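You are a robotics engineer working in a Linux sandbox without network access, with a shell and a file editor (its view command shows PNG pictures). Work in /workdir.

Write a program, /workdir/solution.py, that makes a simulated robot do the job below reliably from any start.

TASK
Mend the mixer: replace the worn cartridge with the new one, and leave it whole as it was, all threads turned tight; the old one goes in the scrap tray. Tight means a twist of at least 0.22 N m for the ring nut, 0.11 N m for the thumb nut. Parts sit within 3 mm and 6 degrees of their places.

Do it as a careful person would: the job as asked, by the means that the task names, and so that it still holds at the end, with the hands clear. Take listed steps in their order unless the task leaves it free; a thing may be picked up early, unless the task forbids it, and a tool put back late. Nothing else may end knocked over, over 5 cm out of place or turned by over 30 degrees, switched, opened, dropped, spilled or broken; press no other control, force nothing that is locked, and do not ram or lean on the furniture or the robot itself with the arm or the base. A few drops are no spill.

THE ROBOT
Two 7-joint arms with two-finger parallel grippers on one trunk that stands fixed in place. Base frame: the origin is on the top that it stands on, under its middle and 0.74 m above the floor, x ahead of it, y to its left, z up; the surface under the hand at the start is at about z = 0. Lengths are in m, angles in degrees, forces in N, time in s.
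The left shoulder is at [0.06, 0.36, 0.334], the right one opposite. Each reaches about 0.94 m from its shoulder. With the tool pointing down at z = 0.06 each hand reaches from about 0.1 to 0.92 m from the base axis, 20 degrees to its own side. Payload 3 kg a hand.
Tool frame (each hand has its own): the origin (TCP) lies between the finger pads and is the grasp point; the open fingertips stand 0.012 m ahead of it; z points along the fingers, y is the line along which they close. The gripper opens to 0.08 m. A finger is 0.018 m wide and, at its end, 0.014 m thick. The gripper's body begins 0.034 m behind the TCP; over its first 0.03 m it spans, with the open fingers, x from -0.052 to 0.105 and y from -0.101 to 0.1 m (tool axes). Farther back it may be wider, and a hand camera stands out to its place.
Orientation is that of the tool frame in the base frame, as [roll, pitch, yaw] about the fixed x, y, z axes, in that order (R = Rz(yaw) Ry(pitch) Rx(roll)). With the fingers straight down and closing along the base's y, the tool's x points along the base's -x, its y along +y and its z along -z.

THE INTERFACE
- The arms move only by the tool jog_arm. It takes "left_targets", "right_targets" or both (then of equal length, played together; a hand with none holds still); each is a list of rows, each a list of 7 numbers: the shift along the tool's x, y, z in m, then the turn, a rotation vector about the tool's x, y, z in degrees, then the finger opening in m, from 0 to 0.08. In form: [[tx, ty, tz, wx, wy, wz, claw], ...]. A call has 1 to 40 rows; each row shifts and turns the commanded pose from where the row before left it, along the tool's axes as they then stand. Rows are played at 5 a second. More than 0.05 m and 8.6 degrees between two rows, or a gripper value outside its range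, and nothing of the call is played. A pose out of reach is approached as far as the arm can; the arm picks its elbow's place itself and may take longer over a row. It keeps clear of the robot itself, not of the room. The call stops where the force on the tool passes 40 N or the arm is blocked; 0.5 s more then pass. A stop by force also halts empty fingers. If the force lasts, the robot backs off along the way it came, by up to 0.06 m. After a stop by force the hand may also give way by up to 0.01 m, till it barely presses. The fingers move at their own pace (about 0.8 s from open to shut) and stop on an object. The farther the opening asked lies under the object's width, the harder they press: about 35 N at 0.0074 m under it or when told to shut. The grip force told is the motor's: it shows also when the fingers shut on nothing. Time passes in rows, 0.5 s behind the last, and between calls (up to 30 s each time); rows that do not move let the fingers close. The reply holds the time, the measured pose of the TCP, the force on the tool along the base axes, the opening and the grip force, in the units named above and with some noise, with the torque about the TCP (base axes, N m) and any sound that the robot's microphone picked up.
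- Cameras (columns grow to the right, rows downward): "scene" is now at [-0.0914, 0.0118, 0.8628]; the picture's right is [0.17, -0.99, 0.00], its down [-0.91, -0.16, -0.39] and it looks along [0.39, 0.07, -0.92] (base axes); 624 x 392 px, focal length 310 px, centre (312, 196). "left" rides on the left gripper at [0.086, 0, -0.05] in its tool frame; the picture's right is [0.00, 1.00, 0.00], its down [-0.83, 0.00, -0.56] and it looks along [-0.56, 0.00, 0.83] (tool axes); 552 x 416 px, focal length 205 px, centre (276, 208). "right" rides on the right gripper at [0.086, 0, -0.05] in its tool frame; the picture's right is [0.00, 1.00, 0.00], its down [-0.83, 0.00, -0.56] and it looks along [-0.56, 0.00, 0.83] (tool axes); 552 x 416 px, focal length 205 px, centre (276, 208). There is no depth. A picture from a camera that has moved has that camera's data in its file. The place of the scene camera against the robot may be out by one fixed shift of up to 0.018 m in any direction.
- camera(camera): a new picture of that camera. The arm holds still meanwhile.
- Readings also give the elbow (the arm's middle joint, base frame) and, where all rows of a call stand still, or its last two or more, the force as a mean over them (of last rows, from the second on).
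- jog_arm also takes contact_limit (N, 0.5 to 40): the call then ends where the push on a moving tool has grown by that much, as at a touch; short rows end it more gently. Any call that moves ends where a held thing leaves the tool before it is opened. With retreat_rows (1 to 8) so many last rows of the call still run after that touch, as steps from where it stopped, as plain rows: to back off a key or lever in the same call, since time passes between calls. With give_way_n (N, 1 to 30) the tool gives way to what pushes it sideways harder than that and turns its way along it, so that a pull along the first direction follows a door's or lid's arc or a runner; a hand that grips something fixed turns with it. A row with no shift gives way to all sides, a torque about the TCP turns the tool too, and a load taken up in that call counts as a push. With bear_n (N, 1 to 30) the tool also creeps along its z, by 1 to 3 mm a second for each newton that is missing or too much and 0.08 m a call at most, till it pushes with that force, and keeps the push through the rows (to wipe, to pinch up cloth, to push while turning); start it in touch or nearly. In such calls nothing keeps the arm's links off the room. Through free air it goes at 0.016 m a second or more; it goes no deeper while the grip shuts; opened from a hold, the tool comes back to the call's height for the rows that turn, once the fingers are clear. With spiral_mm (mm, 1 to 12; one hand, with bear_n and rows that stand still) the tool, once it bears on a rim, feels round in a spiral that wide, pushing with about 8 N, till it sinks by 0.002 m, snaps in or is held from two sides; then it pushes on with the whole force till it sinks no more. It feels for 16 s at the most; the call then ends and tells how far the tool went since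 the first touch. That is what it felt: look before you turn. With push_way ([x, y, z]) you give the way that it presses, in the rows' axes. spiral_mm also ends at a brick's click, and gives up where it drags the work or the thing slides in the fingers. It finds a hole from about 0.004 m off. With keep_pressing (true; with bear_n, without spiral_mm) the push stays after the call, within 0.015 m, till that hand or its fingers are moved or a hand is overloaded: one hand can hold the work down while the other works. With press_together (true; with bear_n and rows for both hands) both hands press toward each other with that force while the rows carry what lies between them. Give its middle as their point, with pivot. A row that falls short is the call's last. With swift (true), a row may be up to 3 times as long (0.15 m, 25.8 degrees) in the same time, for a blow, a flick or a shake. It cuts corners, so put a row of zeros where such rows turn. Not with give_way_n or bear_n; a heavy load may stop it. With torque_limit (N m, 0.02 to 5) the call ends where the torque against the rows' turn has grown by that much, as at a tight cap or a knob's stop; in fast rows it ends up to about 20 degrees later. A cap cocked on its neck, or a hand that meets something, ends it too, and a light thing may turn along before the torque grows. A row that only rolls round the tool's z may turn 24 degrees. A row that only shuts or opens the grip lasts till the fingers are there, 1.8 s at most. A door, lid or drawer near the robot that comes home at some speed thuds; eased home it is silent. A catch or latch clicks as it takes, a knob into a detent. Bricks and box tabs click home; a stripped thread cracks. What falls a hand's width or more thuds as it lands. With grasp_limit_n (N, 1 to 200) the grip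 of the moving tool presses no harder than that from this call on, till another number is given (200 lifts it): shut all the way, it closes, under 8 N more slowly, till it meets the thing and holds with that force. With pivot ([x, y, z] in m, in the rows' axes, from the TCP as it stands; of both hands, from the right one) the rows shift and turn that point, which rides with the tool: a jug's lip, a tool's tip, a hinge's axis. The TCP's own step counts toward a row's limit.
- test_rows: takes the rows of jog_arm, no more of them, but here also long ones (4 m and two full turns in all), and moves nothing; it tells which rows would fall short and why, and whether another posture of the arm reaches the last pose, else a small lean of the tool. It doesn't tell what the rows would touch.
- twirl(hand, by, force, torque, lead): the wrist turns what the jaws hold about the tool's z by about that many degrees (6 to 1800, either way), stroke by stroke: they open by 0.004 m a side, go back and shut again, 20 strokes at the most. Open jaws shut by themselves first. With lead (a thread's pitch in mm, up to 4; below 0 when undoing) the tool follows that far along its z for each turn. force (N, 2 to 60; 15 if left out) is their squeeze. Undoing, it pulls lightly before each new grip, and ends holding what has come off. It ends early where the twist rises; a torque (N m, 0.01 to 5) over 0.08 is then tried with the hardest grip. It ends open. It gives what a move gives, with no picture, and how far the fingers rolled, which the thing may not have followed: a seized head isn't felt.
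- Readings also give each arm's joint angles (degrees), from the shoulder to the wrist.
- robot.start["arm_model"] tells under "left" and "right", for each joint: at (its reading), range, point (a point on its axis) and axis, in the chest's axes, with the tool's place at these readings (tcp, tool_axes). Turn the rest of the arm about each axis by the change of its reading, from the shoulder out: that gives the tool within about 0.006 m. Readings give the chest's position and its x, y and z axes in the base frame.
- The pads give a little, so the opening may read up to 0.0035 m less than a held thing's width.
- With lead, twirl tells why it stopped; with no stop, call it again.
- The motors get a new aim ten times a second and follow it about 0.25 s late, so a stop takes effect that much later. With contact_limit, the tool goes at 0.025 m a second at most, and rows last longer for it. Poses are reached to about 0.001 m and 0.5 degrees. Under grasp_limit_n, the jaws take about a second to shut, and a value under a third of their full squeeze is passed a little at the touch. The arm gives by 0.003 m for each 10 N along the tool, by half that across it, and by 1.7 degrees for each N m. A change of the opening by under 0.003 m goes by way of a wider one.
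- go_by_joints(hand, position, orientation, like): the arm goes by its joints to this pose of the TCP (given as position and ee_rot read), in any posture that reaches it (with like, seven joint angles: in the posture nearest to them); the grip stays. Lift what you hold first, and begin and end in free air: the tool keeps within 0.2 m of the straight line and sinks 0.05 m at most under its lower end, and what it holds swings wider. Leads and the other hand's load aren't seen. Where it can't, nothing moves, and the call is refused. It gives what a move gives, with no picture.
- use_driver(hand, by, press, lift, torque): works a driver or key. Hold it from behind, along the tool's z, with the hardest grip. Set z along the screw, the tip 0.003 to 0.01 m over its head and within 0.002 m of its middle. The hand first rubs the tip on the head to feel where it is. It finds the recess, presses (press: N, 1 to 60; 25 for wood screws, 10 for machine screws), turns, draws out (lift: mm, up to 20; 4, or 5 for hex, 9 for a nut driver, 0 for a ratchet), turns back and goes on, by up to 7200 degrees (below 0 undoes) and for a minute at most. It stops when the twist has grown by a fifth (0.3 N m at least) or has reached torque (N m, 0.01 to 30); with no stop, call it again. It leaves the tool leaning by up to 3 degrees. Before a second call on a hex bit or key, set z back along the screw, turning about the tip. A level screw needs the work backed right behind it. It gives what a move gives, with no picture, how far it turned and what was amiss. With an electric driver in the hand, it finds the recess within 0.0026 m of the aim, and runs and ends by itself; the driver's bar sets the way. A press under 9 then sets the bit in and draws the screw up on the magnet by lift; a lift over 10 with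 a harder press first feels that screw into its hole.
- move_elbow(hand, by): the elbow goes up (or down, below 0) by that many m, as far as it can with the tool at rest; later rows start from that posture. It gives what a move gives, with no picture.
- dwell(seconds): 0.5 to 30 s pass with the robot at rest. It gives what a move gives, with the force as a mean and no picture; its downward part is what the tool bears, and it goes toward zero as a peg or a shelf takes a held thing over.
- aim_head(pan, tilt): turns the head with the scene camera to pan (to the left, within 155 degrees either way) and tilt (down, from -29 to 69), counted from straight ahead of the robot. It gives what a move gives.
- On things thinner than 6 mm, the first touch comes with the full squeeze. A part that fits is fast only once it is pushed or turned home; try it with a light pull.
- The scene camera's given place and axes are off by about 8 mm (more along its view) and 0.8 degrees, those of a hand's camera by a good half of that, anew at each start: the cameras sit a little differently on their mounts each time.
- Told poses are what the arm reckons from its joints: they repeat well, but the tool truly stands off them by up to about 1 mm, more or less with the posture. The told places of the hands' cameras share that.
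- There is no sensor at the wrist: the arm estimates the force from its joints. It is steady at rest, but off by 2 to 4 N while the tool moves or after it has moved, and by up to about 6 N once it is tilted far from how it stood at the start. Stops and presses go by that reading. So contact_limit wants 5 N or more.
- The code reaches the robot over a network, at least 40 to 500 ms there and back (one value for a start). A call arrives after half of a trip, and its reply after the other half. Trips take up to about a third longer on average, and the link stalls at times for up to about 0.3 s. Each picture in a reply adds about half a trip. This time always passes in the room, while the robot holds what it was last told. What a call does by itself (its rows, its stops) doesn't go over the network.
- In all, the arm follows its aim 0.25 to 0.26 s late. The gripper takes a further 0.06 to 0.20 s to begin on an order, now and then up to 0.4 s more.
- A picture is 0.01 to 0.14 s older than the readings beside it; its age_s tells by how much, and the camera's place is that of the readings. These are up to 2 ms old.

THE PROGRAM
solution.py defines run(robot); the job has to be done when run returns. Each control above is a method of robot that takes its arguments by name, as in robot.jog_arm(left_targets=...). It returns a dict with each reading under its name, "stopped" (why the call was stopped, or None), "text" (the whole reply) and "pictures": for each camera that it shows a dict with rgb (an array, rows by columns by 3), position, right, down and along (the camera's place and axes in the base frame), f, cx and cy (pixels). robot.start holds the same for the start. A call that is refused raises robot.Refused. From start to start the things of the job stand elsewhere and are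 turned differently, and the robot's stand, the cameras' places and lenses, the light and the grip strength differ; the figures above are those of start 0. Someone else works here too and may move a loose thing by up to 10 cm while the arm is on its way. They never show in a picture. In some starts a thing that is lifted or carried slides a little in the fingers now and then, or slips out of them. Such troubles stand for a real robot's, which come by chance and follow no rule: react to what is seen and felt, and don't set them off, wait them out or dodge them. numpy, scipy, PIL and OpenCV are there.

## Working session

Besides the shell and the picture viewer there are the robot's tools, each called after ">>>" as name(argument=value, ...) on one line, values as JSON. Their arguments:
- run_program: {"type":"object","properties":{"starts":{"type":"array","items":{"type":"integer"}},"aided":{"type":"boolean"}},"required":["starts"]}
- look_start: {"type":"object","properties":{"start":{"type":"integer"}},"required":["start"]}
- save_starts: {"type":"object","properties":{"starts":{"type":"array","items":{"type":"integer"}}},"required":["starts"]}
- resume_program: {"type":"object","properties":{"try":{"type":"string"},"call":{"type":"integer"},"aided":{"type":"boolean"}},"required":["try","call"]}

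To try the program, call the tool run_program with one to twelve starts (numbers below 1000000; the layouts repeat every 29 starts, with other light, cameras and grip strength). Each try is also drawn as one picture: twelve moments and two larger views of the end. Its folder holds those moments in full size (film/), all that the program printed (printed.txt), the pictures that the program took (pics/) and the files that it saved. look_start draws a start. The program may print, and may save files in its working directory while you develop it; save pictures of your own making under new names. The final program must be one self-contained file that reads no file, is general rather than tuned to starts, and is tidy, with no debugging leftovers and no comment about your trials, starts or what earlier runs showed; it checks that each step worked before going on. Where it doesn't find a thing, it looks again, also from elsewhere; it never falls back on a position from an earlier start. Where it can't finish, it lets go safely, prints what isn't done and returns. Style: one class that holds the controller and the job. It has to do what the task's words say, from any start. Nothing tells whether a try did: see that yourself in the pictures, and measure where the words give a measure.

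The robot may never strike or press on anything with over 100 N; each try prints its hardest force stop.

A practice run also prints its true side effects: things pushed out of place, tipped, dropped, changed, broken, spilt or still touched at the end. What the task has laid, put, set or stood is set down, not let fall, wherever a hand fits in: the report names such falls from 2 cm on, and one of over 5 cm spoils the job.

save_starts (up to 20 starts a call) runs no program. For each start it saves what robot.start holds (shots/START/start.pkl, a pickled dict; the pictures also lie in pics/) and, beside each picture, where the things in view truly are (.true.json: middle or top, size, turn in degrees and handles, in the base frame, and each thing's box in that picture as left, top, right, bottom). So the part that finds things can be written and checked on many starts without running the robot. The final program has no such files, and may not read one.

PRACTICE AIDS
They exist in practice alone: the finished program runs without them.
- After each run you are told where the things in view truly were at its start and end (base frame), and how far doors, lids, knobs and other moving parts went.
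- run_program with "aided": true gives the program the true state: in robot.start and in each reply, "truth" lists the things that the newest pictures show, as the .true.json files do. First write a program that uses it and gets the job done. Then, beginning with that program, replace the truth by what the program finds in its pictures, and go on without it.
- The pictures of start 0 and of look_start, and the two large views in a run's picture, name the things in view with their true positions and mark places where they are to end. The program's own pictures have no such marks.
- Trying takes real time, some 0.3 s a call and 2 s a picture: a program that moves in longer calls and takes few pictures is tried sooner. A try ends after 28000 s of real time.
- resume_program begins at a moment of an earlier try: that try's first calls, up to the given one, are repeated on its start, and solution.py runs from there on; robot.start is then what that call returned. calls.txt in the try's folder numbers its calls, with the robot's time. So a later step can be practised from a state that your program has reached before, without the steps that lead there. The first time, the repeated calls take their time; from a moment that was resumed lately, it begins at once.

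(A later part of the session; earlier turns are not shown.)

>>> run_program(starts=[28,20,2,4,5,6,7,9,10,11,12,13], aided=true)

```text
start 28: the program ran to its end; ended at 691 s after 226 calls; force stops 0; side effects: none; picture: runs/023_start28/film.png
truly, at the start (base frame, m): new cartridge middle [0.423, 0.073, 0.04], turned -20.0 degrees; dome cover middle [0.372, 0.18, 0.123], turned -90.0 degrees; mixer handle middle [0.339, 0.18, 0.156], turned -90.0 degrees; thumb nut middle [0.372, 0.18, 0.174], turned -90.0 degrees; scrap top [0.274, -0.047, 0.004], turned -152.0 degrees; leaflet middle [0.561, 0.175, 0.133], turned -92.0 degrees; scrap tray middle [0.274, -0.047, 0.014], turned -152.0 degrees
truly, at the end (base frame, m): new cartridge middle [0.372, 0.18, 0.133], turned -11.0 degrees; dome cover middle [0.372, 0.18, 0.123], turned -90.0 degrees; mixer handle middle [0.339, 0.18, 0.156], turned -90.0 degrees; thumb nut middle [0.372, 0.18, 0.174], turned 95.0 degrees; worn cartridge middle [0.272, -0.047, 0.044], turned -90.0 degrees; scrap top [0.274, -0.047, 0.004], turned -152.0 degrees; leaflet middle [0.561, 0.175, 0.133], turned -92.0 degrees; scrap tray middle [0.274, -0.047, 0.014], turned -152.0 degrees
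 yaw=-90.0  snap row 28: TOUCH
[press] t=538.9 p=[0.3717, 0.1798, 0.1409] e=[-0.3 -0.2  3.9] F=[-2.1, -2.4, 7.2] gap=0.0466 gf=38.1 TRUE rel=[  0.3   0.2 -17.9] tilt=0 yaw=-90.0   
pick mixer handle [ 0.562 -0.239] 0.0 0.03
[grab mixer handle] t=556.0 p=[0.562, -0.2386, 0.0143] e=[ 0.   0.4 -0.2] F=[-0.6, -0.3, 0.9] gap=0.0427 gf=37.3 TRUE rel=[-33.   -0.4  -1.3] tilt=0 yaw=-90.0   
[lifted] t=557.5 p=[0.5615, -0.2387, 0.0549] e=[-0.5  0.3  0.4] F=[0.5, 0.8, -1.4] gap=0.0427 gf=37.8 TRUE rel=[-32.5  -0.3  -0.9] tilt=0 yaw=-90.0   
[over] t=565.4 p=[0.3718, 0.1798, 0.1992] e=[-0.2 -0.2 -0.3] F=[-0.5, -0.8, -0.5] gap=0.0427 gf=38.3 TRUE rel=[-32.8   0.2  -1.2] tilt=0 yaw=-90.0 [63.4, 21.7, -3.6, 109.5, 1.5, 49.2, 59.0]  
[in -0.5] t=569.9 p=[0.3714, 0.1797, 0.157] e=[-0.6 -0.3  0. ] F=[-0.9, -0.6, 0.5] gap=0.0427 gf=37.5 TRUE rel=[-32.4   0.3  -1. ] tilt=0 yaw=-90.0  snap row 16: TOUCH
[press] t=571.6 p=[0.3714, 0.1797, 0.157] e=[-0.6 -0.3  4. ] F=[-2.4, -3.2, 7.0] gap=0.0427 gf=37.8 TRUE rel=[-32.4   0.3  -1. ] tilt=0 yaw=-90.0   
pick thumb nut [ 0.44 -0.18] 0 0.03
[grab thumb nut] t=586.1 p=[0.4404, -0.1798, 0.0147] e=[0.4 0.2 0.2] F=[0.8, -0.7, 0.9] gap=0.024 gf=37.5 TRUE rel=[-0.4 -0.2 -5.7] tilt=0 yaw=92.0   
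[lifted] t=587.5 p=[0.44, -0.18, 0.0546] e=[0.  0.  0.1] F=[-0.3, 0.7, 0.4] gap=0.024 gf=37.8 TRUE rel=[ 0.   0.  -5.6] tilt=0 yaw=92.0   
[over] t=594.0 p=[0.3722, 0.1793, 0.1994] e=[ 0.2 -0.7 -0.1] F=[-0.9, -0.4, 0.0] gap=0.024 gf=38.2 TRUE rel=[-1.2  0.7 -5.4] tilt=0 yaw=92.0 [68.7, 21.7, -9.4, 109.8, 4.5, 48.9, 57.0]  
[in 0.4] t=596.5 p=[0.3724, 0.1797, 0.1829] e=[ 0.4 -0.3  0. ] F=[-0.3, 0.5, 0.6] gap=0.024 gf=38.0 TRUE rel=[-0.4  0.3 -5.9] tilt=0 yaw=92.0   row 7: TOUCH
[twirl 970.0 6] t=659.8 p=[0.3721, 0.1793, 0.1794] e=[0. 0. 0.] F=[-0.5, -0.2, 0.3] gap=0.0384 gf=0.0 TRUE rel=[-0.1  0.7 -5.4] tilt=0 yaw=-157.0 [88.5, 26.6, -30.8, 110.2, 18.3, 47.8, 118.7]  
[twirl 112.0 3] t=683.7 p=[0.372, 0.1801, 0.1785] e=[0. 0. 0.] F=[0.5, 0.8, 0.1] gap=0.0389 gf=0.1 TRUE rel=[ 0.  -0.1 -4.5] tilt=0 yaw=97.0 [61.7, 23.2, -1.8, 110.8, 0.8, 45.5, 5.8]  the twist at the wrist rose to the torque asked for
[STOP] t=686.0 p=[0.372, 0.1801, 0.1785] e=[0. 0. 0.] F=[0.1, 0.5, 0.5] gap=0.0238 gf=37.8 TRUE rel=[ 0.  -0.1 -4.5] tilt=0 yaw=95.0 [61.9, 23.2, -2.1, 110.8, 0.9, 45.6, 7.8]  row 3: the torque grew by the amount asked
stopped in row 3 (right hand): the torque grew by the amount asked; the commanded pose is now the measured one
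proof 2.1999999999999815

start 20: the program ran to its end; ended at 786 s after 227 calls; force stops 0; side effects: none; picture: runs/023_start20/film.png
truly, at the start (base frame, m): new cartridge middle [0.112, 0.021, 0.04], turned -38.0 degrees; dome cover middle [0.322, 0.18, 0.123], turned -90.0 degrees; mixer handle middle [0.289, 0.18, 0.156], turned -90.0 degrees; thumb nut middle [0.322, 0.18, 0.174], turned -90.0 degrees; scrap top [0.308, -0.191, 0.004], turned -56.0 degrees; leaflet middle [0.551, 0.172, 0.133], turned -104.0 degrees
truly, at the end (base frame, m): dome cover middle [0.322, 0.18, 0.123], turned -90.0 degrees; mixer handle middle [0.289, 0.18, 0.156], turned -90.0 degrees; thumb nut middle [0.322, 0.18, 0.174], turned 107.0 degrees; worn cartridge middle [0.325, -0.179, 0.044], turned -90.0 degrees; scrap top [0.308, -0.191, 0.004], turned -56.0 degrees; leaflet middle [0.551, 0.172, 0.133], turned -104.0 degrees
 snap row 28: TOUCH
[press] t=631.5 p=[0.323, 0.1792, 0.1412] e=[ 1.  -0.8  4. ] F=[-0.9, -1.7, 8.4] gap=0.0465 gf=31.4 TRUE rel=[ -1.    0.8 -18.2] tilt=0 yaw=-90.0   
pick mixer handle [ 0.56 -0.2 ] 0.0 0.03
[grab mixer handle] t=650.9 p=[0.5598, -0.201, 0.0146] e=[-0.2 -1.   0.1] F=[0.2, 0.5, 0.8] gap=0.0428 gf=31.4 TRUE rel=[-32.8   1.   -1.6] tilt=0 yaw=-91.0   
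[lifted] t=652.6 p=[0.5599, -0.2006, 0.0547] e=[-0.1 -0.6  0.2] F=[1.5, 0.0, -0.1] gap=0.0428 gf=31.9 TRUE rel=[-31.9   0.6  -1.7] tilt=0 yaw=-91.0   
[over] t=661.7 p=[0.3221, 0.1807, 0.199] e=[ 0.1  0.7 -0.5] F=[0.8, 0.7, 0.4] gap=0.0428 gf=31.8 TRUE rel=[-33.1   0.3  -2. ] tilt=0 yaw=-90.0 [64.9, 18.1, -0.8, 115.2, 0.4, 46.8, 64.1]  
[in 0.1] t=666.4 p=[0.3215, 0.1796, 0.1576] e=[-0.5 -0.4  0. ] F=[-1.2, 1.3, -0.6] gap=0.0428 gf=31.7 TRUE rel=[-32.5   0.4  -1.6] tilt=0 yaw=-90.0  snap row 16: TOUCH
[press] t=668.3 p=[0.3215, 0.1797, 0.1576] e=[-0.5 -0.3  4. ] F=[-4.2, -2.1, 6.6] gap=0.0428 gf=31.7 TRUE rel=[-32.5   0.3  -1.6] tilt=0 yaw=-90.0   
pick thumb nut [0.28 0.  ] 0 0.03
[grab thumb nut] t=683.6 p=[0.2806, 0.0002, 0.0143] e=[ 0.6  0.2 -0.2] F=[0.9, 1.1, -0.1] gap=0.0239 gf=32.3 TRUE rel=[-0.6 -0.2 -5.3] tilt=0 yaw=108.0   
[lifted] t=685.2 p=[0.2795, 0.0002, 0.0548] e=[-0.5  0.2  0.3] F=[1.0, 0.8, -0.2] gap=0.0239 gf=31.6 TRUE rel=[ 0.5  0.8 -5.8] tilt=0 yaw=108.0   
[over] t=690.6 p=[0.3223, 0.1804, 0.1992] e=[ 0.3  0.4 -0.3] F=[0.7, 1.1, -0.8] gap=0.0239 gf=31.3 TRUE rel=[-0.3  0.6 -5.2] tilt=0 yaw=109.0 [63.3, 18.0, 0.8, 115.1, -0.3, 46.8, 64.0]  
[in 0.1] t=693.4 p=[0.3224, 0.1797, 0.1826] e=[ 0.4 -0.3  0. ] F=[-0.2, -0.4, 0.5] gap=0.0239 gf=31.8 TRUE rel=[-0.4  0.3 -5.6] tilt=0 yaw=108.0   row 7: TOUCH
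[twirl 940.0 6] t=754.6 p=[0.3219, 0.1799, 0.1794] e=[0. 0. 0.] F=[0.4, 1.6, 0.9] gap=0.0378 gf=0.2 TRUE rel=[ 0.1  0.1 -5.4] tilt=0 yaw=-115.0 [57.2, 20.1, 7.2, 115.4, -3.2, 45.1, 106.0]  
[twirl 136.0 3] t=778.7 p=[0.3221, 0.1796, 0.179] e=[0. 0. 0.] F=[0.1, 0.3, 0.2] gap=0.0378 gf=0.2 TRUE rel=[-0.1  0.4 -5. ] tilt=0 yaw=107.0 [41.9, 21.6, 23.1, 115.5, -11.4, 45.4, 10.3]  the twist at the wrist rose to the torque asked for
[STOP] t=781.0 p=[0.3222, 0.1796, 0.179] e=[0. 0. 0.] F=[-0.2, 0.9, 0.3] gap=0.0239 gf=31.4 TRUE rel=[-0.2  0.4 -5. ] tilt=0 yaw=107.0 [42.1, 21.6, 22.9, 115.5, -11.5, 45.3, 11.3]  row 2: the torque grew by the amount asked
stopped in row 2 (right hand): the torque grew by the amount asked; the commanded pose is now the measured one
proof 0.8000000000000185

start 2: the program ran to its end; ended at 669 s after 228 calls; force stops 0; side effects: none; picture: runs/023_start2/film.png
truly, at the start (base frame, m): new cartridge middle [0.283, 0.123, 0.04], turned 86.0 degrees; dome cover middle [0.322, 0.23, 0.123], turned -90.0 degrees; mixer handle middle [0.289, 0.23, 0.156], turned -90.0 degrees; thumb nut middle [0.322, 0.23, 0.174], turned -90.0 degrees; scrap top [0.182, -0.03, 0.004], turned -47.0 degrees; leaflet middle [0.541, 0.289, 0.133], turned -84.0 degrees
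truly, at the end (base frame, m): new cartridge middle [0.322, 0.23, 0.133], turned 7.0 degrees; dome cover middle [0.322, 0.23, 0.123], turned -90.0 degrees; mixer handle middle [0.289, 0.23, 0.156], turned -90.0 degrees; thumb nut middle [0.322, 0.23, 0.174], turned 90.0 degrees; worn cartridge middle [0.183, -0.03, 0.044], turned -90.0 degrees; scrap top [0.182, -0.03, 0.004], turned -47.0 degrees; leaflet middle [0.541, 0.289, 0.133], turned -84.0 degrees; scrap tray middle [0.182, -0.03, 0.014], turned -47.0 degrees
 -17.8] tilt=0 yaw=-90.0  snap row 28: TOUCH
[press] t=529.0 p=[0.3222, 0.2299, 0.1408] e=[ 0.2 -0.1  4. ] F=[1.1, -1.6, 9.1] gap=0.0465 gf=40.0 TRUE rel=[ -0.2   0.1 -17.8] tilt=0 yaw=-90.0   
pick mixer handle [ 0.34  -0.161] 0.0 0.03
[grab mixer handle] t=543.1 p=[0.3402, -0.1607, 0.0146] e=[0.2 0.3 0.1] F=[-0.4, 0.7, 1.9] gap=0.0427 gf=39.8 TRUE rel=[-34.2  -0.3  -1.6] tilt=0 yaw=-90.0   
[lifted] t=544.4 p=[0.3402, -0.1607, 0.0549] e=[0.2 0.3 0.4] F=[-1.6, 1.7, -2.1] gap=0.0427 gf=40.5 TRUE rel=[-33.2  -0.3  -1.9] tilt=0 yaw=-90.0   
[over] t=549.8 p=[0.3222, 0.2305, 0.1996] e=[0.2 0.5 0.1] F=[0.5, 1.1, 0.5] gap=0.0427 gf=40.4 TRUE rel=[-34.2  -0.5  -1.6] tilt=0 yaw=-90.0 [75.9, 25.3, -10.9, 104.3, 6.0, 50.8, 62.2]  
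[in -0.1] t=554.0 p=[0.3225, 0.23, 0.1574] e=[ 0.5 -0.   0. ] F=[1.1, 1.0, 1.7] gap=0.0427 gf=40.5 TRUE rel=[-33.5   0.   -1.4] tilt=0 yaw=-90.0  snap row 16: TOUCH
[press] t=555.5 p=[0.3225, 0.23, 0.1574] e=[ 0.5 -0.   4. ] F=[0.0, -1.7, 7.9] gap=0.0427 gf=40.0 TRUE rel=[-33.5   0.   -1.4] tilt=0 yaw=-90.0   
pick thumb nut [ 0.42 -0.08] 0 0.03
[grab thumb nut] t=567.9 p=[0.4207, -0.0795, 0.0147] e=[0.7 0.5 0.2] F=[1.1, 0.5, 1.2] gap=0.0239 gf=40.4 TRUE rel=[-0.7  0.5 -5.7] tilt=0 yaw=91.0   
[lifted] t=569.1 p=[0.4203, -0.08, 0.0546] e=[0.3 0.  0.1] F=[-0.5, 1.0, -2.0] gap=0.0239 gf=40.5 TRUE rel=[-0.3  0.  -6.6] tilt=0 yaw=91.0   
[over] t=574.5 p=[0.3225, 0.2301, 0.1991] e=[ 0.5  0.1 -0.4] F=[-0.8, -0.1, 1.3] gap=0.0239 gf=40.3 TRUE rel=[-0.5 -0.1 -6.1] tilt=0 yaw=91.0 [79.3, 25.8, -14.6, 104.2, 8.1, 51.0, 60.9]  
[in 0.5] t=576.9 p=[0.3223, 0.23, 0.183] e=[ 0.3 -0.   0. ] F=[0.7, 1.9, 1.9] gap=0.0239 gf=39.9 TRUE rel=[-0.3  0.  -6. ] tilt=0 yaw=91.0   row 7: TOUCH
[twirl 960.0 6] t=638.6 p=[0.322, 0.23, 0.1803] e=[0. 0. 0.] F=[0.1, 0.9, -0.6] gap=0.0384 gf=0.1 TRUE rel=[ 0.   0.  -6.3] tilt=0 yaw=-149.0 [82.6, 27.8, -18.4, 104.8, 12.0, 49.2, 118.7]  
[twirl 113.0 3] t=662.6 p=[0.322, 0.2301, 0.1804] e=[0. 0. 0.] F=[1.2, 1.3, 1.6] gap=0.0379 gf=0.0 TRUE rel=[ 0.  -0.1 -6.4] tilt=0 yaw=89.0 [61.4, 26.7, 5.0, 104.8, -2.3, 48.8, 22.9]  the twist at the wrist rose to the torque asked for
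[STOP] t=664.9 p=[0.3221, 0.2301, 0.1804] e=[0. 0. 0.] F=[0.7, 1.0, 0.7] gap=0.0237 gf=39.6 TRUE rel=[-0.1 -0.1 -6.4] tilt=0 yaw=90.0 [61.5, 26.7, 5.0, 104.7, -2.4, 48.8, 23.5]  row 3: the torque grew by the amount asked
stopped in row 3 (right hand): the torque grew by the amount asked; the commanded pose is now the measured one
proof 0.5000000000000142

start 4: the program ran to its end; ended at 702 s after 229 calls; force stops 0; side effects: none; picture: runs/023_start4/film.png
truly, at the start (base frame, m): new cartridge middle [0.219, 0.066, 0.04], turned 121.0 degrees; dome cover middle [0.322, 0.18, 0.123], turned -90.0 degrees; mixer handle middle [0.289, 0.18, 0.156], turned -90.0 degrees; thumb nut middle [0.322, 0.18, 0.174], turned -90.0 degrees; scrap top [0.334, -0.072, 0.004], turned -86.0 degrees; leaflet middle [0.569, 0.089, 0.133], turned -80.0 degrees
truly, at the end (base frame, m): dome cover middle [0.322, 0.18, 0.123], turned -80.0 degrees; mixer handle middle [0.289, 0.18, 0.156], turned -90.0 degrees; thumb nut middle [0.322, 0.18, 0.174], turned 28.0 degrees; worn cartridge middle [0.334, -0.072, 0.044], turned -90.0 degrees; scrap top [0.334, -0.072, 0.004], turned -86.0 degrees; leaflet middle [0.569, 0.089, 0.133], turned -80.0 degrees; scrap tray middle [0.334, -0.072, 0.014], turned -86.0 degrees
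] tilt=0 yaw=-80.0   
pick mixer handle [ 0.557  -0.2796] -1.0 0.02998
[grab mixer handle] t=561.0 p=[0.5576, -0.2792, 0.0144] e=[ 0.6  0.4 -0.1] F=[0.8, -0.5, -1.0] gap=0.0427 gf=40.5 TRUE rel=[-33.6   0.2  -1.4] tilt=0 yaw=-90.0   
[lifted] t=562.2 p=[0.5571, -0.2794, 0.0546] e=[0.1 0.2 0.1] F=[-0.1, -0.5, -2.9] gap=0.0427 gf=41.5 TRUE rel=[-33.1   0.4  -1.6] tilt=0 yaw=-90.0   
[over] t=569.4 p=[0.3216, 0.1797, 0.1994] e=[-0.4 -0.3 -0.1] F=[0.6, -0.7, -1.7] gap=0.0427 gf=41.0 TRUE rel=[-32.6  -0.7  -1.4] tilt=0 yaw=-90.0 [60.5, 17.9, 3.9, 115.3, -1.8, 46.9, 65.5]  
[in 0.3] t=573.7 p=[0.3212, 0.1807, 0.1578] e=[-0.8  0.7  0. ] F=[-0.6, 0.6, -2.6] gap=0.0427 gf=40.8 TRUE rel=[-32.2  -0.7  -1.8] tilt=0 yaw=-90.0  snap row 16: TOUCH
[press] t=575.2 p=[0.3212, 0.1807, 0.1578] e=[-0.8  0.7  4. ] F=[-1.7, 0.0, 3.3] gap=0.0427 gf=40.6 TRUE rel=[-32.2  -0.7  -1.8] tilt=0 yaw=-90.0   
pick thumb nut [ 0.42 -0.24] 0 0.03
[SHORT] t=583.0 p=[0.4199, -0.2388, 0.2031] e=[-0.1  1.2  3.1] F=[0.0, 0.9, -2.0] gap=0.0448 gf=0.1  [35.8, -17.4, -18.4, 158.2, -9.2, 38.6, 25.3]  
[grab thumb nut] t=590.7 p=[0.4201, -0.2403, 0.015] e=[ 0.1 -0.3  0.5] F=[0.2, -0.5, -0.6] gap=0.024 gf=41.1 TRUE rel=[-0.1 -0.7 -6. ] tilt=0 yaw=92.0   
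[lifted] t=592.0 p=[0.4193, -0.2404, 0.0546] e=[-0.7 -0.4  0.1] F=[1.0, -1.0, -1.5] gap=0.024 gf=40.4 TRUE rel=[ 0.7 -0.6 -6.6] tilt=0 yaw=92.0   
[over] t=599.0 p=[0.322, 0.1798, 0.1999] e=[ 0.  -0.2  0.4] F=[0.6, -0.5, -1.2] gap=0.024 gf=40.6 TRUE rel=[ 1.  -0.8 -6.9] tilt=0 yaw=92.0 [71.8, 18.2, -8.1, 115.0, 3.5, 47.3, 61.8]  
[in 2.6] t=601.2 p=[0.3233, 0.1804, 0.1851] e=[1.3 0.4 0. ] F=[0.1, -1.0, -1.2] gap=0.0238 gf=40.5 TRUE rel=[-1.3 -0.4 -7.1] tilt=6 yaw=69.0   row 7: TOUCH
[twirl 940.0 6] t=662.6 p=[0.322, 0.1805, 0.1826] e=[0. 0. 0.] F=[-0.4, -1.4, -0.9] gap=0.0379 gf=0.1 TRUE rel=[ 0.  -0.5 -8.6] tilt=0 yaw=-145.0 [58.7, 19.7, 5.6, 115.7, -2.4, 44.7, 105.8]  
[twirl 184.0 4] t=695.5 p=[0.3221, 0.1808, 0.1816] e=[0. 0. 0.] F=[1.1, 0.2, -2.0] gap=0.0382 gf=0.2 TRUE rel=[-0.1 -0.8 -7.6] tilt=0 yaw=28.0 [32.5, 23.3, 33.1, 115.3, -17.0, 46.0, -53.4]  the twist at the wrist rose to the torque asked for
[STOP] t=697.6 p=[0.322, 0.1809, 0.1816] e=[0. 0. 0.] F=[-0.1, -0.2, -1.0] gap=0.0238 gf=40.8 TRUE rel=[ 0.  -0.9 -7.6] tilt=0 yaw=28.0 [32.6, 23.3, 33.1, 115.2, -16.9, 46.1, -52.9]  row 3: the torque grew by the amount asked
stopped in row 3 (right hand): the torque grew by the amount asked; the commanded pose is now the measured one
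proof 0.5

start 5: the program ran to its end; ended at 312 s after 100 calls; force stops 0; side effects: none; picture: runs/023_start5/film.png
truly, at the start (base frame, m): new cartridge middle [0.337, 0.073, 0.04], turned 30.0 degrees; dome cover middle [0.372, 0.18, 0.123], turned -90.0 degrees; mixer handle middle [0.339, 0.18, 0.156], turned -90.0 degrees; thumb nut middle [0.372, 0.18, 0.174], turned -90.0 degrees; scrap top [0.247, -0.104, 0.004], turned -68.0 degrees; leaflet middle [0.6, 0.193, 0.133], turned -92.0 degrees
truly, at the end (base frame, m): new cartridge middle [0.337, 0.073, 0.04], turned 30.0 degrees; ring nut middle [0.371, 0.181, 0.126], turned 5.0 degrees; dome cover middle [0.16, 0.121, 0.018], turned -90.0 degrees; mixer handle middle [0.367, -0.26, 0.013], turned -90.0 degrees; thumb nut middle [0.481, -0.18, 0.009], turned 92.0 degrees; worn cartridge middle [0.372, 0.18, 0.134], turned -90.0 degrees; scrap top [0.247, -0.104, 0.004], turned -68.0 degrees; leaflet middle [0.6, 0.193, 0.133], turned -92.0 degrees; scrap tray middle [0.247, -0.104, 0.014], turned -68.0 degrees
put] t=203.4 p=[0.1597, 0.121, 0.0349] e=[-0.3  1.   0. ] F=[0.5, -2.0, 1.5] gap=0.0466 gf=32.8 TRUE rel=[  0.3   0.  -16.9] tilt=0 yaw=-90.0   row 9: TOUCH
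   parked (array([0.16 , 0.121]), 0.0, 0) [0.16 0.12]
[grab ring nut] t=213.9 p=[0.3718, 0.1799, 0.1402] e=[-0.2 -0.1  0. ] F=[0.0, -0.7, 1.6] gap=0.0396 gf=32.5 TRUE rel=[  0.2   0.1 -20.2] tilt=0 yaw=-90.0   
[twirl -840.0 6] t=279.0 p=[0.3722, 0.1798, 0.1439] e=[0. 0. 0.] F=[-0.3, -1.2, 1.2] gap=0.0602 gf=0.2 TRUE rel=[ -0.2   0.2 -20.9] tilt=0 yaw=31.0 [30.6, 30.8, 31.2, 110.3, -21.9, 44.5, -46.5]  
[twirl -340.0 3] t=302.1 p=[0.3729, 0.1787, 0.1465] e=[0. 0. 0.] F=[0.3, -0.2, -1.2] gap=0.0398 gf=33.2 TRUE rel=[ -0.9   1.3 -16.5] tilt=0 yaw=11.0 [8.8, 44.0, 57.2, 108.2, -46.1, 54.4, -192.7]  it has come off its thread and is still held
[pull] t=304.5 p=[0.373, 0.1785, 0.1545] e=[ 0.1 -0.2  0. ] F=[-0.1, -0.8, -0.5] gap=0.0398 gf=33.4 TRUE rel=[  0.    0.5 -17.5] tilt=0 yaw=11.0   
[STOP] t=307.1 p=[0.3728, 0.1788, 0.2173] e=[0. 0. 0.] F=[0.2, -2.1, -1.3] gap=0.0 gf=25.0 TRUE rel=[ -1.8   2.2 -91.3] tilt=9 yaw=5.0 [4.6, 38.4, 63.7, 107.2, -40.1, 60.2, -196.0]  row 7: the held thing left the tool
stopped in row 7 (right hand): the held thing left the tool; the commanded pose is now the measured one
TROUBLE lift
[{'name': 'new cartridge', 'centre': [0.337, 0.073, 0.04], 'size': [0.025, 0.025, 0.079], 'yaw': 30.0, 'tilt': 0, 'foot_top_z': [0.0, 0.079]}, {'name': 'ring nut', 'centre': [0.371, 0.181, 0.126], 'size': [0.041, 0.041, 0.024], 'yaw': 5.0, 'tilt': 9, 'foot_top_z': [0.11, 0.143]}, {'name': 'dome cover', 'centre': [0.16, 0.121, 0.018], 'size': [0.048, 0.048, 0.036], 'yaw': -90.0, 'tilt': 0, 'foot_top_z': [0.0, 0.036]}, {'name': 'mixer handle', 'centre': [0.367, -0.26, 0.013], 'size': [0.043, 0.109, 0.026], 'yaw': -90.0, 'tilt': 0, 'foot_top_z': [0.0, 0.026]}, {'name': 'thumb nut', 'centre': [0.481, -0.18, 0.009], 'size': [0.025, 0.025, 0.017], 'yaw': 92.0, 'tilt':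 0, 'foot_top_z': [0.0, 0.017]}, {'name': 'worn cartridge', 'centre': [0.372, 0.18, 0.134], 'size': [0.025, 0.025, 0.079], 'yaw': -90.0, 'tilt': 0, 'foot_top_z': [0.094, 0.173]}, {'name': 'scrap', 'top': [0.247, -0.104, 0.004], 'size': [0.124, 0.144], 'yaw': -68.0}, {'name': 'leaflet', 'centre': [0.6, 0.193, 0.133], 'size': [0.42, 0.193, 0.265], 'yaw': -92.0, 'tilt': 0, 'foot_top_z': [0.0, 0.265]}, {'name': 'scrap tray', 'centre': [0.247, -0.104, 0.014], 'size': [0.13, 0.15, 0.028], 'yaw': -68.0, 'tilt': 0, 'foot_top_z': [0.0, 0.028]}]

start 6: the program ran to its end; ended at 668 s after 228 calls; force stops 0; side effects: none; picture: runs/023_start6/film.png
truly, at the start (base frame, m): new cartridge middle [0.285, 0.158, 0.04], turned -177.0 degrees; dome cover middle [0.372, 0.08, 0.123], turned -90.0 degrees; mixer handle middle [0.339, 0.08, 0.156], turned -90.0 degrees; thumb nut middle [0.372, 0.08, 0.174], turned -90.0 degrees; scrap top [0.251, -0.168, 0.004], turned -99.0 degrees; leaflet middle [0.645, 0.169, 0.133], turned -93.0 degrees
truly, at the end (base frame, m): new cartridge middle [0.372, 0.08, 0.133], turned -69.0 degrees; dome cover middle [0.372, 0.08, 0.123], turned -90.0 degrees; mixer handle middle [0.339, 0.08, 0.156], turned -90.0 degrees; thumb nut middle [0.372, 0.08, 0.174], turned 90.0 degrees; worn cartridge middle [0.271, -0.149, 0.044], turned -90.0 degrees; scrap top [0.251, -0.168, 0.004], turned -99.0 degrees; leaflet middle [0.645, 0.169, 0.133], turned -93.0 degrees; scrap tray middle [0.251, -0.168, 0.014], turned -99.0 degrees
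. ] tilt=0 yaw=-90.0  snap row 28: TOUCH
[press] t=530.9 p=[0.3723, 0.08, 0.141] e=[ 0.3 -0.   4. ] F=[-1.4, -5.8, 10.0] gap=0.0466 gf=29.6 TRUE rel=[ -0.3   0.  -18. ] tilt=0 yaw=-90.0   
pick mixer handle [0.36 0.28] 0.0 0.03
[grab mixer handle] t=543.6 p=[0.3599, 0.2802, 0.015] e=[-0.1  0.2  0.5] F=[0.7, -1.1, 2.1] gap=0.0428 gf=30.0 TRUE rel=[-32.9  -0.2  -2. ] tilt=0 yaw=-90.0   
[lifted] t=544.9 p=[0.3596, 0.2798, 0.0543] e=[-0.4 -0.2 -0.2] F=[-0.3, 0.6, -1.0] gap=0.0428 gf=29.9 TRUE rel=[-32.6   0.2  -1.3] tilt=0 yaw=-90.0   
[over] t=549.0 p=[0.3717, 0.0803, 0.1997] e=[-0.3  0.3  0.2] F=[2.0, 0.1, 0.3] gap=0.0428 gf=30.2 TRUE rel=[-32.7  -0.3  -1.7] tilt=0 yaw=-90.0 [36.5, 9.5, 18.3, 128.3, -4.5, 42.8, 57.7]  
[in 0.5] t=553.2 p=[0.3717, 0.08, 0.158] e=[-0.3  0.   0. ] F=[0.3, -2.3, -2.6] gap=0.0428 gf=30.0 TRUE rel=[-32.7   0.   -2. ] tilt=0 yaw=-90.0  snap row 16: TOUCH
[press] t=554.6 p=[0.3717, 0.08, 0.158] e=[-0.3  0.   4. ] F=[-1.9, -5.2, 6.3] gap=0.0428 gf=30.7 TRUE rel=[-32.7   0.   -2. ] tilt=0 yaw=-90.0   
pick thumb nut [ 0.501 -0.179] 0 0.03
[grab thumb nut] t=567.8 p=[0.5011, -0.1781, 0.0145] e=[0.1 0.9 0. ] F=[-1.0, -2.2, 0.0] gap=0.0241 gf=30.5 TRUE rel=[-0.1  0.1 -5.5] tilt=0 yaw=91.0   
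[lifted] t=569.0 p=[0.5009, -0.1784, 0.0553] e=[-0.1  0.6  0.8] F=[0.1, -1.0, 0.1] gap=0.0241 gf=30.2 TRUE rel=[ 0.1 -0.6 -6.3] tilt=0 yaw=91.0   
[over] t=573.5 p=[0.3723, 0.08, 0.2] e=[0.3 0.  0.5] F=[0.8, -3.1, 1.1] gap=0.0241 gf=29.5 TRUE rel=[-0.3  0.  -6. ] tilt=0 yaw=91.0 [40.7, 9.2, 14.0, 128.4, -3.2, 42.7, 56.8]  
[in 0.2] t=575.9 p=[0.372, 0.0798, 0.1827] e=[ 0.  -0.2  0. ] F=[1.3, -0.6, 1.5] gap=0.0241 gf=29.9 TRUE rel=[ 0.   0.2 -5.7] tilt=0 yaw=91.0   row 7: TOUCH
[twirl 940.0 6] t=636.9 p=[0.3718, 0.08, 0.179] e=[0. 0. 0.] F=[0.7, -1.6, 0.5] gap=0.0384 gf=0.1 TRUE rel=[ 0.2  0.  -5. ] tilt=0 yaw=-129.0 [40.9, 11.3, 13.7, 129.4, -4.0, 39.2, 97.6]  
[twirl 135.0 3] t=661.6 p=[0.3723, 0.0802, 0.1781] e=[0. 0. 0.] F=[0.2, -2.1, 2.2] gap=0.0391 gf=0.0 TRUE rel=[-0.3 -0.2 -4.1] tilt=0 yaw=90.0 [31.5, 12.1, 23.2, 129.3, -7.5, 39.2, 15.5]  the twist at the wrist rose to the torque asked for
[STOP] t=663.9 p=[0.3723, 0.0802, 0.1781] e=[0. 0. 0.] F=[0.0, -2.1, 2.0] gap=0.0238 gf=30.5 TRUE rel=[-0.3 -0.2 -4.1] tilt=0 yaw=90.0 [31.7, 12.0, 23.0, 129.4, -7.5, 39.1, 17.0]  row 3: the torque grew by the amount asked
stopped in row 3 (right hand): the torque grew by the amount asked; the commanded pose is now the measured one
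proof 1.4999999999999858

start 7: the program ran to its end; ended at 651 s after 226 calls; force stops 0; side effects: none; picture: runs/023_start7/film.png
truly, at the start (base frame, m): new cartridge middle [0.439, -0.051, 0.04], turned 99.0 degrees; dome cover middle [0.372, 0.08, 0.123], turned -90.0 degrees; mixer handle middle [0.339, 0.08, 0.156], turned -90.0 degrees; thumb nut middle [0.372, 0.08, 0.174], turned -90.0 degrees; scrap top [0.267, -0.088, 0.004], turned -123.0 degrees; leaflet middle [0.634, -0.009, 0.133], turned -82.0 degrees
truly, at the end (base frame, m): new cartridge middle [0.372, 0.08, 0.133], turned 109.0 degrees; dome cover middle [0.372, 0.08, 0.123], turned -90.0 degrees; mixer handle middle [0.339, 0.08, 0.156], turned -90.0 degrees; thumb nut middle [0.372, 0.08, 0.174], turned 89.0 degrees; worn cartridge middle [0.267, -0.087, 0.044], turned -90.0 degrees; scrap top [0.267, -0.088, 0.004], turned -123.0 degrees; leaflet middle [0.634, -0.009, 0.133], turned -82.0 degrees; scrap tray middle [0.267, -0.088, 0.014], turned -123.0 degrees
 yaw=-90.0  snap row 28: TOUCH
[press] t=511.3 p=[0.3715, 0.0801, 0.1411] e=[-0.5  0.1  4. ] F=[-3.1, -4.0, 9.7] gap=0.0467 gf=29.9 TRUE rel=[  0.5  -0.1 -18.1] tilt=0 yaw=-90.0   
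pick mixer handle [0.32  0.261] 0.0 0.03
[grab mixer handle] t=524.7 p=[0.3202, 0.261, 0.015] e=[0.2 0.  0.5] F=[1.5, 0.8, -1.0] gap=0.0426 gf=30.2 TRUE rel=[-33.2   0.   -2. ] tilt=0 yaw=-90.0   
[lifted] t=526.0 p=[0.3197, 0.2608, 0.0551] e=[-0.3 -0.2  0.6] F=[1.2, 0.4, -1.1] gap=0.0426 gf=29.8 TRUE rel=[-33.7   0.2  -2.1] tilt=0 yaw=-90.0   
[over] t=530.8 p=[0.3722, 0.08, 0.199] e=[ 0.2  0.  -0.5] F=[0.8, -1.1, -1.6] gap=0.0426 gf=30.2 TRUE rel=[-33.2   0.   -2. ] tilt=0 yaw=-90.0 [35.1, 9.6, 19.7, 128.2, -4.8, 42.9, 58.1]  
[in 0.4] t=535.0 p=[0.3719, 0.0799, 0.1579] e=[-0.1 -0.1  0. ] F=[1.6, 1.3, -3.1] gap=0.0426 gf=29.8 TRUE rel=[-32.9   0.1  -1.9] tilt=0 yaw=-90.0  snap row 16: TOUCH
[press] t=536.5 p=[0.3719, 0.0799, 0.1579] e=[-0.1 -0.1  4. ] F=[-1.0, -1.6, 6.2] gap=0.0426 gf=30.1 TRUE rel=[-32.9   0.1  -1.9] tilt=0 yaw=-90.0   
pick thumb nut [ 0.44 -0.22] 0 0.03
[grab thumb nut] t=549.8 p=[0.4404, -0.2202, 0.0143] e=[ 0.4 -0.2 -0.2] F=[1.8, 0.3, -0.8] gap=0.0243 gf=30.7 TRUE rel=[-0.4  0.2 -5.3] tilt=0 yaw=89.0   
[lifted] t=551.0 p=[0.4399, -0.22, 0.0545] e=[-0.1  0.  -0. ] F=[1.8, -1.6, -1.0] gap=0.0243 gf=30.3 TRUE rel=[ 0.1  0.  -5.5] tilt=0 yaw=89.0   
[over] t=556.4 p=[0.3719, 0.0797, 0.1995] e=[-0.1 -0.3  0. ] F=[-0.5, -0.6, -1.1] gap=0.0243 gf=30.1 TRUE rel=[ 0.1  0.3 -5.5] tilt=0 yaw=89.0 [40.5, 9.2, 14.2, 128.5, -3.2, 42.5, 57.0]  
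[in 0.2] t=558.9 p=[0.372, 0.0799, 0.1827] e=[ 0.  -0.1  0. ] F=[0.7, 0.3, 0.4] gap=0.0243 gf=29.7 TRUE rel=[ 0.   0.1 -5.7] tilt=0 yaw=89.0   row 7: TOUCH
[twirl 940.0 6] t=620.4 p=[0.372, 0.08, 0.1796] e=[0. 0. 0.] F=[1.6, 0.3, -2.2] gap=0.0384 gf=0.0 TRUE rel=[ 0.   0.  -5.6] tilt=0 yaw=-129.0 [40.9, 11.3, 13.8, 129.2, -4.3, 39.5, 98.0]  
[twirl 135.0 3] t=645.0 p=[0.3722, 0.0799, 0.1789] e=[0. 0. 0.] F=[1.2, -0.9, 1.0] gap=0.039 gf=0.0 TRUE rel=[-0.2  0.1 -4.9] tilt=0 yaw=89.0 [31.6, 11.9, 23.0, 129.4, -7.6, 39.3, 16.2]  the twist at the wrist rose to the torque asked for
[STOP] t=647.2 p=[0.3722, 0.0799, 0.1789] e=[0. 0. 0.] F=[1.8, 1.6, -1.3] gap=0.0237 gf=29.9 TRUE rel=[-0.2  0.1 -4.9] tilt=0 yaw=89.0 [31.8, 11.9, 22.8, 129.4, -7.6, 39.3, 17.6]  row 3: the torque grew by the amount asked
stopped in row 3 (right hand): the torque grew by the amount asked; the commanded pose is now the measured one
proof 1.2999999999999972

start 9: the program ran to its end; ended at 708 s after 229 calls; force stops 0; side effects: none; picture: runs/023_start9/film.png
truly, at the start (base frame, m): new cartridge middle [0.181, 0.039, 0.04], turned 35.0 degrees; dome cover middle [0.322, 0.13, 0.123], turned -90.0 degrees; mixer handle middle [0.289, 0.13, 0.156], turned -90.0 degrees; thumb nut middle [0.322, 0.13, 0.174], turned -90.0 degrees; scrap top [0.425, -0.103, 0.004], turned -100.0 degrees; leaflet middle [0.571, 0.266, 0.133], turned -84.0 degrees; scrap tray middle [0.425, -0.103, 0.014], turned -100.0 degrees
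truly, at the end (base frame, m): dome cover middle [0.322, 0.13, 0.123], turned -90.0 degrees; mixer handle middle [0.289, 0.13, 0.156], turned -90.0 degrees; thumb nut middle [0.322, 0.13, 0.174], turned 90.0 degrees; worn cartridge middle [0.426, -0.102, 0.044], turned -90.0 degrees; scrap top [0.425, -0.103, 0.004], turned -100.0 degrees; leaflet middle [0.571, 0.266, 0.133], turned -84.0 degrees; scrap tray middle [0.425, -0.103, 0.014], turned -100.0 degrees
2] tilt=0 yaw=-90.0   
pick mixer handle [ 0.401 -0.32 ] 0.0 0.03
[SHORT] t=565.9 p=[0.3972, -0.3212, 0.2006] e=[-3.8 -1.2  0.6] F=[1.4, 0.2, 0.0] gap=0.0633 gf=0.0  [20.2, -24.6, -15.6, 165.1, -10.3, 39.1, 14.4]  
[grab mixer handle] t=575.3 p=[0.4012, -0.3197, 0.0148] e=[0.2 0.3 0.3] F=[3.2, 0.0, 1.5] gap=0.0426 gf=37.6 TRUE rel=[-33.2  -0.3  -1.8] tilt=0 yaw=-90.0   
[lifted] t=576.9 p=[0.4005, -0.3199, 0.0544] e=[-0.5  0.1 -0.1] F=[3.1, 0.0, -0.7] gap=0.0426 gf=37.9 TRUE rel=[-33.5  -0.1  -1.4] tilt=0 yaw=-90.0   
[over] t=584.3 p=[0.3228, 0.1302, 0.1994] e=[ 0.8  0.2 -0.1] F=[1.4, 0.3, -0.6] gap=0.0426 gf=37.9 TRUE rel=[-33.8  -0.2  -1.4] tilt=0 yaw=-90.0 [65.8, 11.5, -4.0, 124.9, 1.5, 43.8, 60.7]  
[in 0.0] t=588.9 p=[0.3224, 0.1297, 0.1575] e=[ 0.4 -0.3  0. ] F=[1.2, -2.6, 0.4] gap=0.0426 gf=38.0 TRUE rel=[-33.4   0.3  -1.5] tilt=0 yaw=-90.0  snap row 16: TOUCH
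[press] t=590.7 p=[0.3224, 0.1297, 0.1575] e=[ 0.4 -0.3  4. ] F=[-0.3, -5.3, 7.4] gap=0.0426 gf=37.5 TRUE rel=[-33.4   0.3  -1.5] tilt=0 yaw=-90.0   
pick thumb nut [ 0.281 -0.04 ] 0 0.03
[grab thumb nut] t=605.3 p=[0.2808, -0.0402, 0.0147] e=[-0.2 -0.2  0.2] F=[2.0, 1.0, 0.8] gap=0.0241 gf=37.3 TRUE rel=[ 0.2  0.2 -5.7] tilt=0 yaw=91.0   
[lifted] t=606.9 p=[0.2801, -0.0401, 0.0547] e=[-0.9 -0.1  0.2] F=[3.3, 0.5, -1.2] gap=0.0241 gf=38.0 TRUE rel=[-0.1  0.1 -5.7] tilt=0 yaw=91.0   
[over] t=611.1 p=[0.3224, 0.1298, 0.1997] e=[ 0.4 -0.2  0.2] F=[1.1, -0.4, 0.5] gap=0.0241 gf=37.5 TRUE rel=[-0.4  0.2 -5.7] tilt=0 yaw=91.0 [71.6, 11.5, -9.9, 125.0, 2.9, 43.8, 59.8]  
[in 0.3] t=614.0 p=[0.3222, 0.1299, 0.1828] e=[ 0.2 -0.1  0. ] F=[2.6, -0.2, 0.8] gap=0.0241 gf=37.9 TRUE rel=[-0.2  0.1 -5.8] tilt=0 yaw=91.0   row 7: TOUCH
[twirl 940.0 6] t=675.5 p=[0.322, 0.1296, 0.1795] e=[0. 0. 0.] F=[3.1, 0.1, 0.8] gap=0.0384 gf=0.2 TRUE rel=[ 0.   0.4 -5.5] tilt=0 yaw=-126.0 [53.2, 13.2, 8.6, 126.3, -3.0, 39.8, 103.9]  
[twirl 135.0 3] t=700.2 p=[0.3218, 0.1297, 0.1785] e=[0. 0. 0.] F=[2.6, 0.4, 1.0] gap=0.0381 gf=0.0 TRUE rel=[ 0.2  0.3 -4.5] tilt=0 yaw=90.0 [41.6, 14.3, 20.5, 125.9, -7.8, 40.6, 22.7]  the twist at the wrist rose to the torque asked for
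[STOP] t=702.6 p=[0.3218, 0.1298, 0.1785] e=[0. 0. 0.] F=[2.7, 0.4, 1.7] gap=0.0238 gf=37.9 TRUE rel=[ 0.2  0.2 -4.5] tilt=0 yaw=90.0 [41.7, 14.3, 20.3, 125.8, -8.0, 40.8, 23.6]  row 3: the torque grew by the amount asked
stopped in row 3 (right hand): the torque grew by the amount asked; the commanded pose is now the measured one
proof 0.8000000000000043

start 10: the program ran to its end; ended at 729 s after 230 calls; force stops 0; side effects: none; picture: runs/023_start10/film.png
truly, at the start (base frame, m): new cartridge middle [0.364, -0.004, 0.04], turned -109.0 degrees; dome cover middle [0.372, 0.18, 0.123], turned -90.0 degrees; mixer handle middle [0.339, 0.18, 0.156], turned -90.0 degrees; thumb nut middle [0.372, 0.18, 0.174], turned -90.0 degrees; scrap top [0.237, -0.111, 0.004], turned -75.0 degrees; leaflet middle [0.597, 0.243, 0.133], turned -92.0 degrees
truly, at the end (base frame, m): new cartridge middle [0.372, 0.18, 0.133], turned -109.0 degrees; dome cover middle [0.372, 0.18, 0.123], turned -90.0 degrees; mixer handle middle [0.339, 0.18, 0.156], turned -90.0 degrees; thumb nut middle [0.372, 0.18, 0.174], turned 93.0 degrees; worn cartridge middle [0.245, -0.1, 0.044], turned -90.0 degrees; scrap top [0.237, -0.111, 0.004], turned -75.0 degrees; leaflet middle [0.597, 0.243, 0.133], turned -92.0 degrees
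p row 28: TOUCH
[press] t=576.0 p=[0.3723, 0.1796, 0.141] e=[ 0.3 -0.4  4. ] F=[0.2, -3.1, 5.3] gap=0.0466 gf=33.5 TRUE rel=[ -0.3   0.4 -18. ] tilt=0 yaw=-90.0   
pick mixer handle [ 0.402 -0.239] 0.0 0.03
[grab mixer handle] t=593.0 p=[0.402, -0.2387, 0.015] e=[0.  0.3 0.5] F=[-0.5, -0.3, -0.3] gap=0.0427 gf=32.6 TRUE rel=[-34.    0.7  -2. ] tilt=0 yaw=-90.0   
[lifted] t=594.7 p=[0.4019, -0.2389, 0.0557] e=[-0.1  0.1  1.2] F=[-1.6, 0.3, -2.0] gap=0.0427 gf=33.6 TRUE rel=[-33.9   0.9  -1.7] tilt=0 yaw=-90.0   
[over] t=601.9 p=[0.3719, 0.1794, 0.1997] e=[-0.1 -0.6  0.2] F=[-2.1, -0.3, -0.7] gap=0.0427 gf=32.8 TRUE rel=[-33.9   0.6  -1.7] tilt=0 yaw=-90.0 [73.9, 22.1, -15.0, 109.7, 7.6, 49.2, 54.9]  
[in 0.5] t=606.4 p=[0.3729, 0.1795, 0.158] e=[ 0.9 -0.5  0. ] F=[1.5, 0.0, -1.8] gap=0.0427 gf=33.2 TRUE rel=[-33.9   0.5  -2. ] tilt=0 yaw=-90.0  snap row 16: TOUCH
[press] t=608.2 p=[0.3729, 0.1795, 0.158] e=[ 0.9 -0.5  4. ] F=[0.4, -3.3, 6.4] gap=0.0427 gf=33.3 TRUE rel=[-33.9   0.5  -2. ] tilt=0 yaw=-90.0   
pick thumb nut [ 0.481 -0.119] 0 0.03
[grab thumb nut] t=623.2 p=[0.4813, -0.1189, 0.0142] e=[ 0.3  0.1 -0.3] F=[-1.0, -1.2, 1.3] gap=0.0242 gf=32.9 TRUE rel=[-0.3  0.9 -5.2] tilt=0 yaw=91.0   
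[lifted] t=624.7 p=[0.481, -0.1189, 0.0545] e=[ 0.   0.1 -0. ] F=[-0.9, -0.5, -2.1] gap=0.0242 gf=33.0 TRUE rel=[ 0.   0.9 -5.5] tilt=0 yaw=91.0   
[over] t=631.1 p=[0.3729, 0.1803, 0.1997] e=[0.9 0.3 0.2] F=[-1.1, 0.0, 0.1] gap=0.0242 gf=32.7 TRUE rel=[-0.9  0.7 -5.7] tilt=0 yaw=91.0 [77.7, 22.7, -19.1, 109.5, 9.6, 49.2, 53.6]  
[in 0.2] t=633.7 p=[0.3723, 0.1796, 0.1827] e=[ 0.3 -0.4  0. ] F=[-1.5, 0.1, 0.4] gap=0.0242 gf=33.0 TRUE rel=[-0.3  0.4 -5.7] tilt=0 yaw=90.0   row 7: TOUCH
[twirl 970.0 6] t=696.9 p=[0.3728, 0.1794, 0.1801] e=[0. 0. 0.] F=[-1.5, 0.3, -0.4] gap=0.0384 gf=0.0 TRUE rel=[-0.8  0.6 -6.1] tilt=0 yaw=-160.0 [88.3, 26.5, -30.7, 110.2, 18.5, 47.7, 118.8]  
[twirl 111.0 3] t=722.0 p=[0.3726, 0.1793, 0.1797] e=[0. 0. 0.] F=[-1.4, 0.0, 0.2] gap=0.0389 gf=0.1 TRUE rel=[-0.6  0.7 -5.7] tilt=0 yaw=96.0 [62.1, 23.1, -2.3, 110.8, 1.3, 45.6, 8.3]  the twist at the wrist rose to the torque asked for
[STOP] t=724.7 p=[0.3726, 0.1793, 0.1797] e=[0. 0. 0.] F=[-0.9, 1.0, -0.6] gap=0.0237 gf=32.5 TRUE rel=[-0.6  0.7 -5.7] tilt=0 yaw=93.0 [62.4, 23.1, -2.6, 110.8, 1.3, 45.6, 10.6]  row 3: the torque grew by the amount asked
stopped in row 3 (right hand): the torque grew by the amount asked; the commanded pose is now the measured one
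proof 2.1999999999999886

start 11: the program ran to its end; ended at 663 s after 231 calls; force stops 0; side effects: none; picture: runs/023_start11/film.png
truly, at the start (base frame, m): new cartridge middle [0.334, -0.001, 0.04], turned 127.0 degrees; dome cover middle [0.322, 0.18, 0.123], turned -90.0 degrees; mixer handle middle [0.289, 0.18, 0.156], turned -90.0 degrees; thumb nut middle [0.322, 0.18, 0.174], turned -90.0 degrees; scrap top [0.303, -0.16, 0.004], turned -59.0 degrees; leaflet middle [0.573, 0.154, 0.133], turned -100.0 degrees
truly, at the end (base frame, m): dome cover middle [0.322, 0.18, 0.123], turned -90.0 degrees; mixer handle middle [0.289, 0.18, 0.156], turned -90.0 degrees; thumb nut middle [0.322, 0.18, 0.174], turned 91.0 degrees; worn cartridge middle [0.306, -0.157, 0.044], turned -90.0 degrees; scrap top [0.303, -0.16, 0.004], turned -59.0 degrees; leaflet middle [0.573, 0.154, 0.133], turned -100.0 degrees
5  -0.2 -18.1] tilt=0 yaw=-90.0  snap row 28: TOUCH
[press] t=520.7 p=[0.3215, 0.1802, 0.1411] e=[-0.5  0.2  4. ] F=[-3.4, -4.5, 8.9] gap=0.0466 gf=42.7 TRUE rel=[  0.5  -0.2 -18.1] tilt=0 yaw=-90.0   
pick mixer handle [ 0.54  -0.219] 0.0 0.03
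[grab mixer handle] t=536.0 p=[0.5401, -0.219, 0.0148] e=[0.1 0.  0.3] F=[-0.9, 1.1, 0.5] gap=0.0426 gf=42.4 TRUE rel=[-33.1   0.   -1.8] tilt=0 yaw=-90.0   
[lifted] t=537.1 p=[0.5396, -0.2195, 0.0547] e=[-0.4 -0.5  0.2] F=[-0.2, 0.1, -1.1] gap=0.0426 gf=43.1 TRUE rel=[-33.6   0.5  -1.7] tilt=0 yaw=-90.0   
[over] t=544.4 p=[0.3222, 0.1792, 0.2001] e=[ 0.2 -0.8  0.6] F=[1.7, 2.3, -0.9] gap=0.0426 gf=42.6 TRUE rel=[-33.2  -0.2  -2.1] tilt=1 yaw=-90.0 [71.1, 18.1, -7.3, 115.1, 2.9, 47.3, 62.1]  
[in 0.1] t=548.3 p=[0.322, 0.18, 0.1576] e=[0. 0. 0.] F=[0.9, 1.2, -1.8] gap=0.0426 gf=42.9 TRUE rel=[-33.    0.   -1.6] tilt=0 yaw=-90.0  snap row 15: TOUCH
[press] t=549.6 p=[0.322, 0.18, 0.1576] e=[0. 0. 4.] F=[0.2, 1.4, 5.2] gap=0.0426 gf=43.1 TRUE rel=[-33.    0.   -1.6] tilt=0 yaw=-90.0   
pick thumb nut [0.221 0.019] 0 0.03
[grab thumb nut] t=561.8 p=[0.2204, 0.0188, 0.0155] e=[-0.6 -0.2  1. ] F=[1.1, 0.3, 0.0] gap=0.024 gf=42.9 TRUE rel=[ 0.6  0.2 -6.5] tilt=0 yaw=92.0   
[lifted] t=562.9 p=[0.2204, 0.0183, 0.0548] e=[-0.6 -0.7  0.3] F=[2.0, -0.7, 0.5] gap=0.024 gf=43.2 TRUE rel=[ 0.6  0.7 -6.8] tilt=0 yaw=92.0   
[over] t=567.5 p=[0.3214, 0.1799, 0.1992] e=[-0.6 -0.1 -0.3] F=[-0.6, 1.0, -1.3] gap=0.024 gf=43.0 TRUE rel=[ 0.6  0.1 -7.2] tilt=0 yaw=92.0 [71.5, 18.1, -7.7, 115.3, 3.3, 46.7, 62.2]  
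[in 1.2] t=569.7 p=[0.321, 0.1801, 0.1837] e=[-1.   0.1  0. ] F=[0.1, 2.1, 1.2] gap=0.024 gf=42.8 TRUE rel=[ 1.  -0.1 -6.7] tilt=0 yaw=92.0   row 7: TOUCH
[twirl 940.0 6] t=631.4 p=[0.3221, 0.1799, 0.1815] e=[0. 0. 0.] F=[1.9, 1.1, 2.1] gap=0.0384 gf=0.0 TRUE rel=[-0.1  0.1 -7.5] tilt=0 yaw=-125.0 [58.8, 19.4, 5.5, 116.5, -2.7, 43.4, 105.3]  
[twirl 135.0 3] t=657.2 p=[0.322, 0.18, 0.1814] e=[0. 0. 0.] F=[1.2, -0.5, -0.7] gap=0.038 gf=0.0 TRUE rel=[ 0.   0.  -7.4] tilt=0 yaw=91.0 [45.3, 20.5, 19.6, 116.3, -9.8, 43.9, 24.6]  the twist at the wrist rose to the torque asked for
[STOP] t=659.2 p=[0.3221, 0.18, 0.1814] e=[0. 0. 0.] F=[1.8, 0.1, -1.3] gap=0.0236 gf=43.0 TRUE rel=[-0.1  0.  -7.4] tilt=0 yaw=91.0 [45.4, 20.5, 19.4, 116.3, -9.8, 43.9, 25.5]  row 3: the torque grew by the amount asked
stopped in row 3 (right hand): the torque grew by the amount asked; the commanded pose is now the measured one
proof 0.8999999999999915

start 12: the program ran to its end; ended at 760 s after 235 calls; force stops 0; side effects: none; picture: runs/023_start12/film.png
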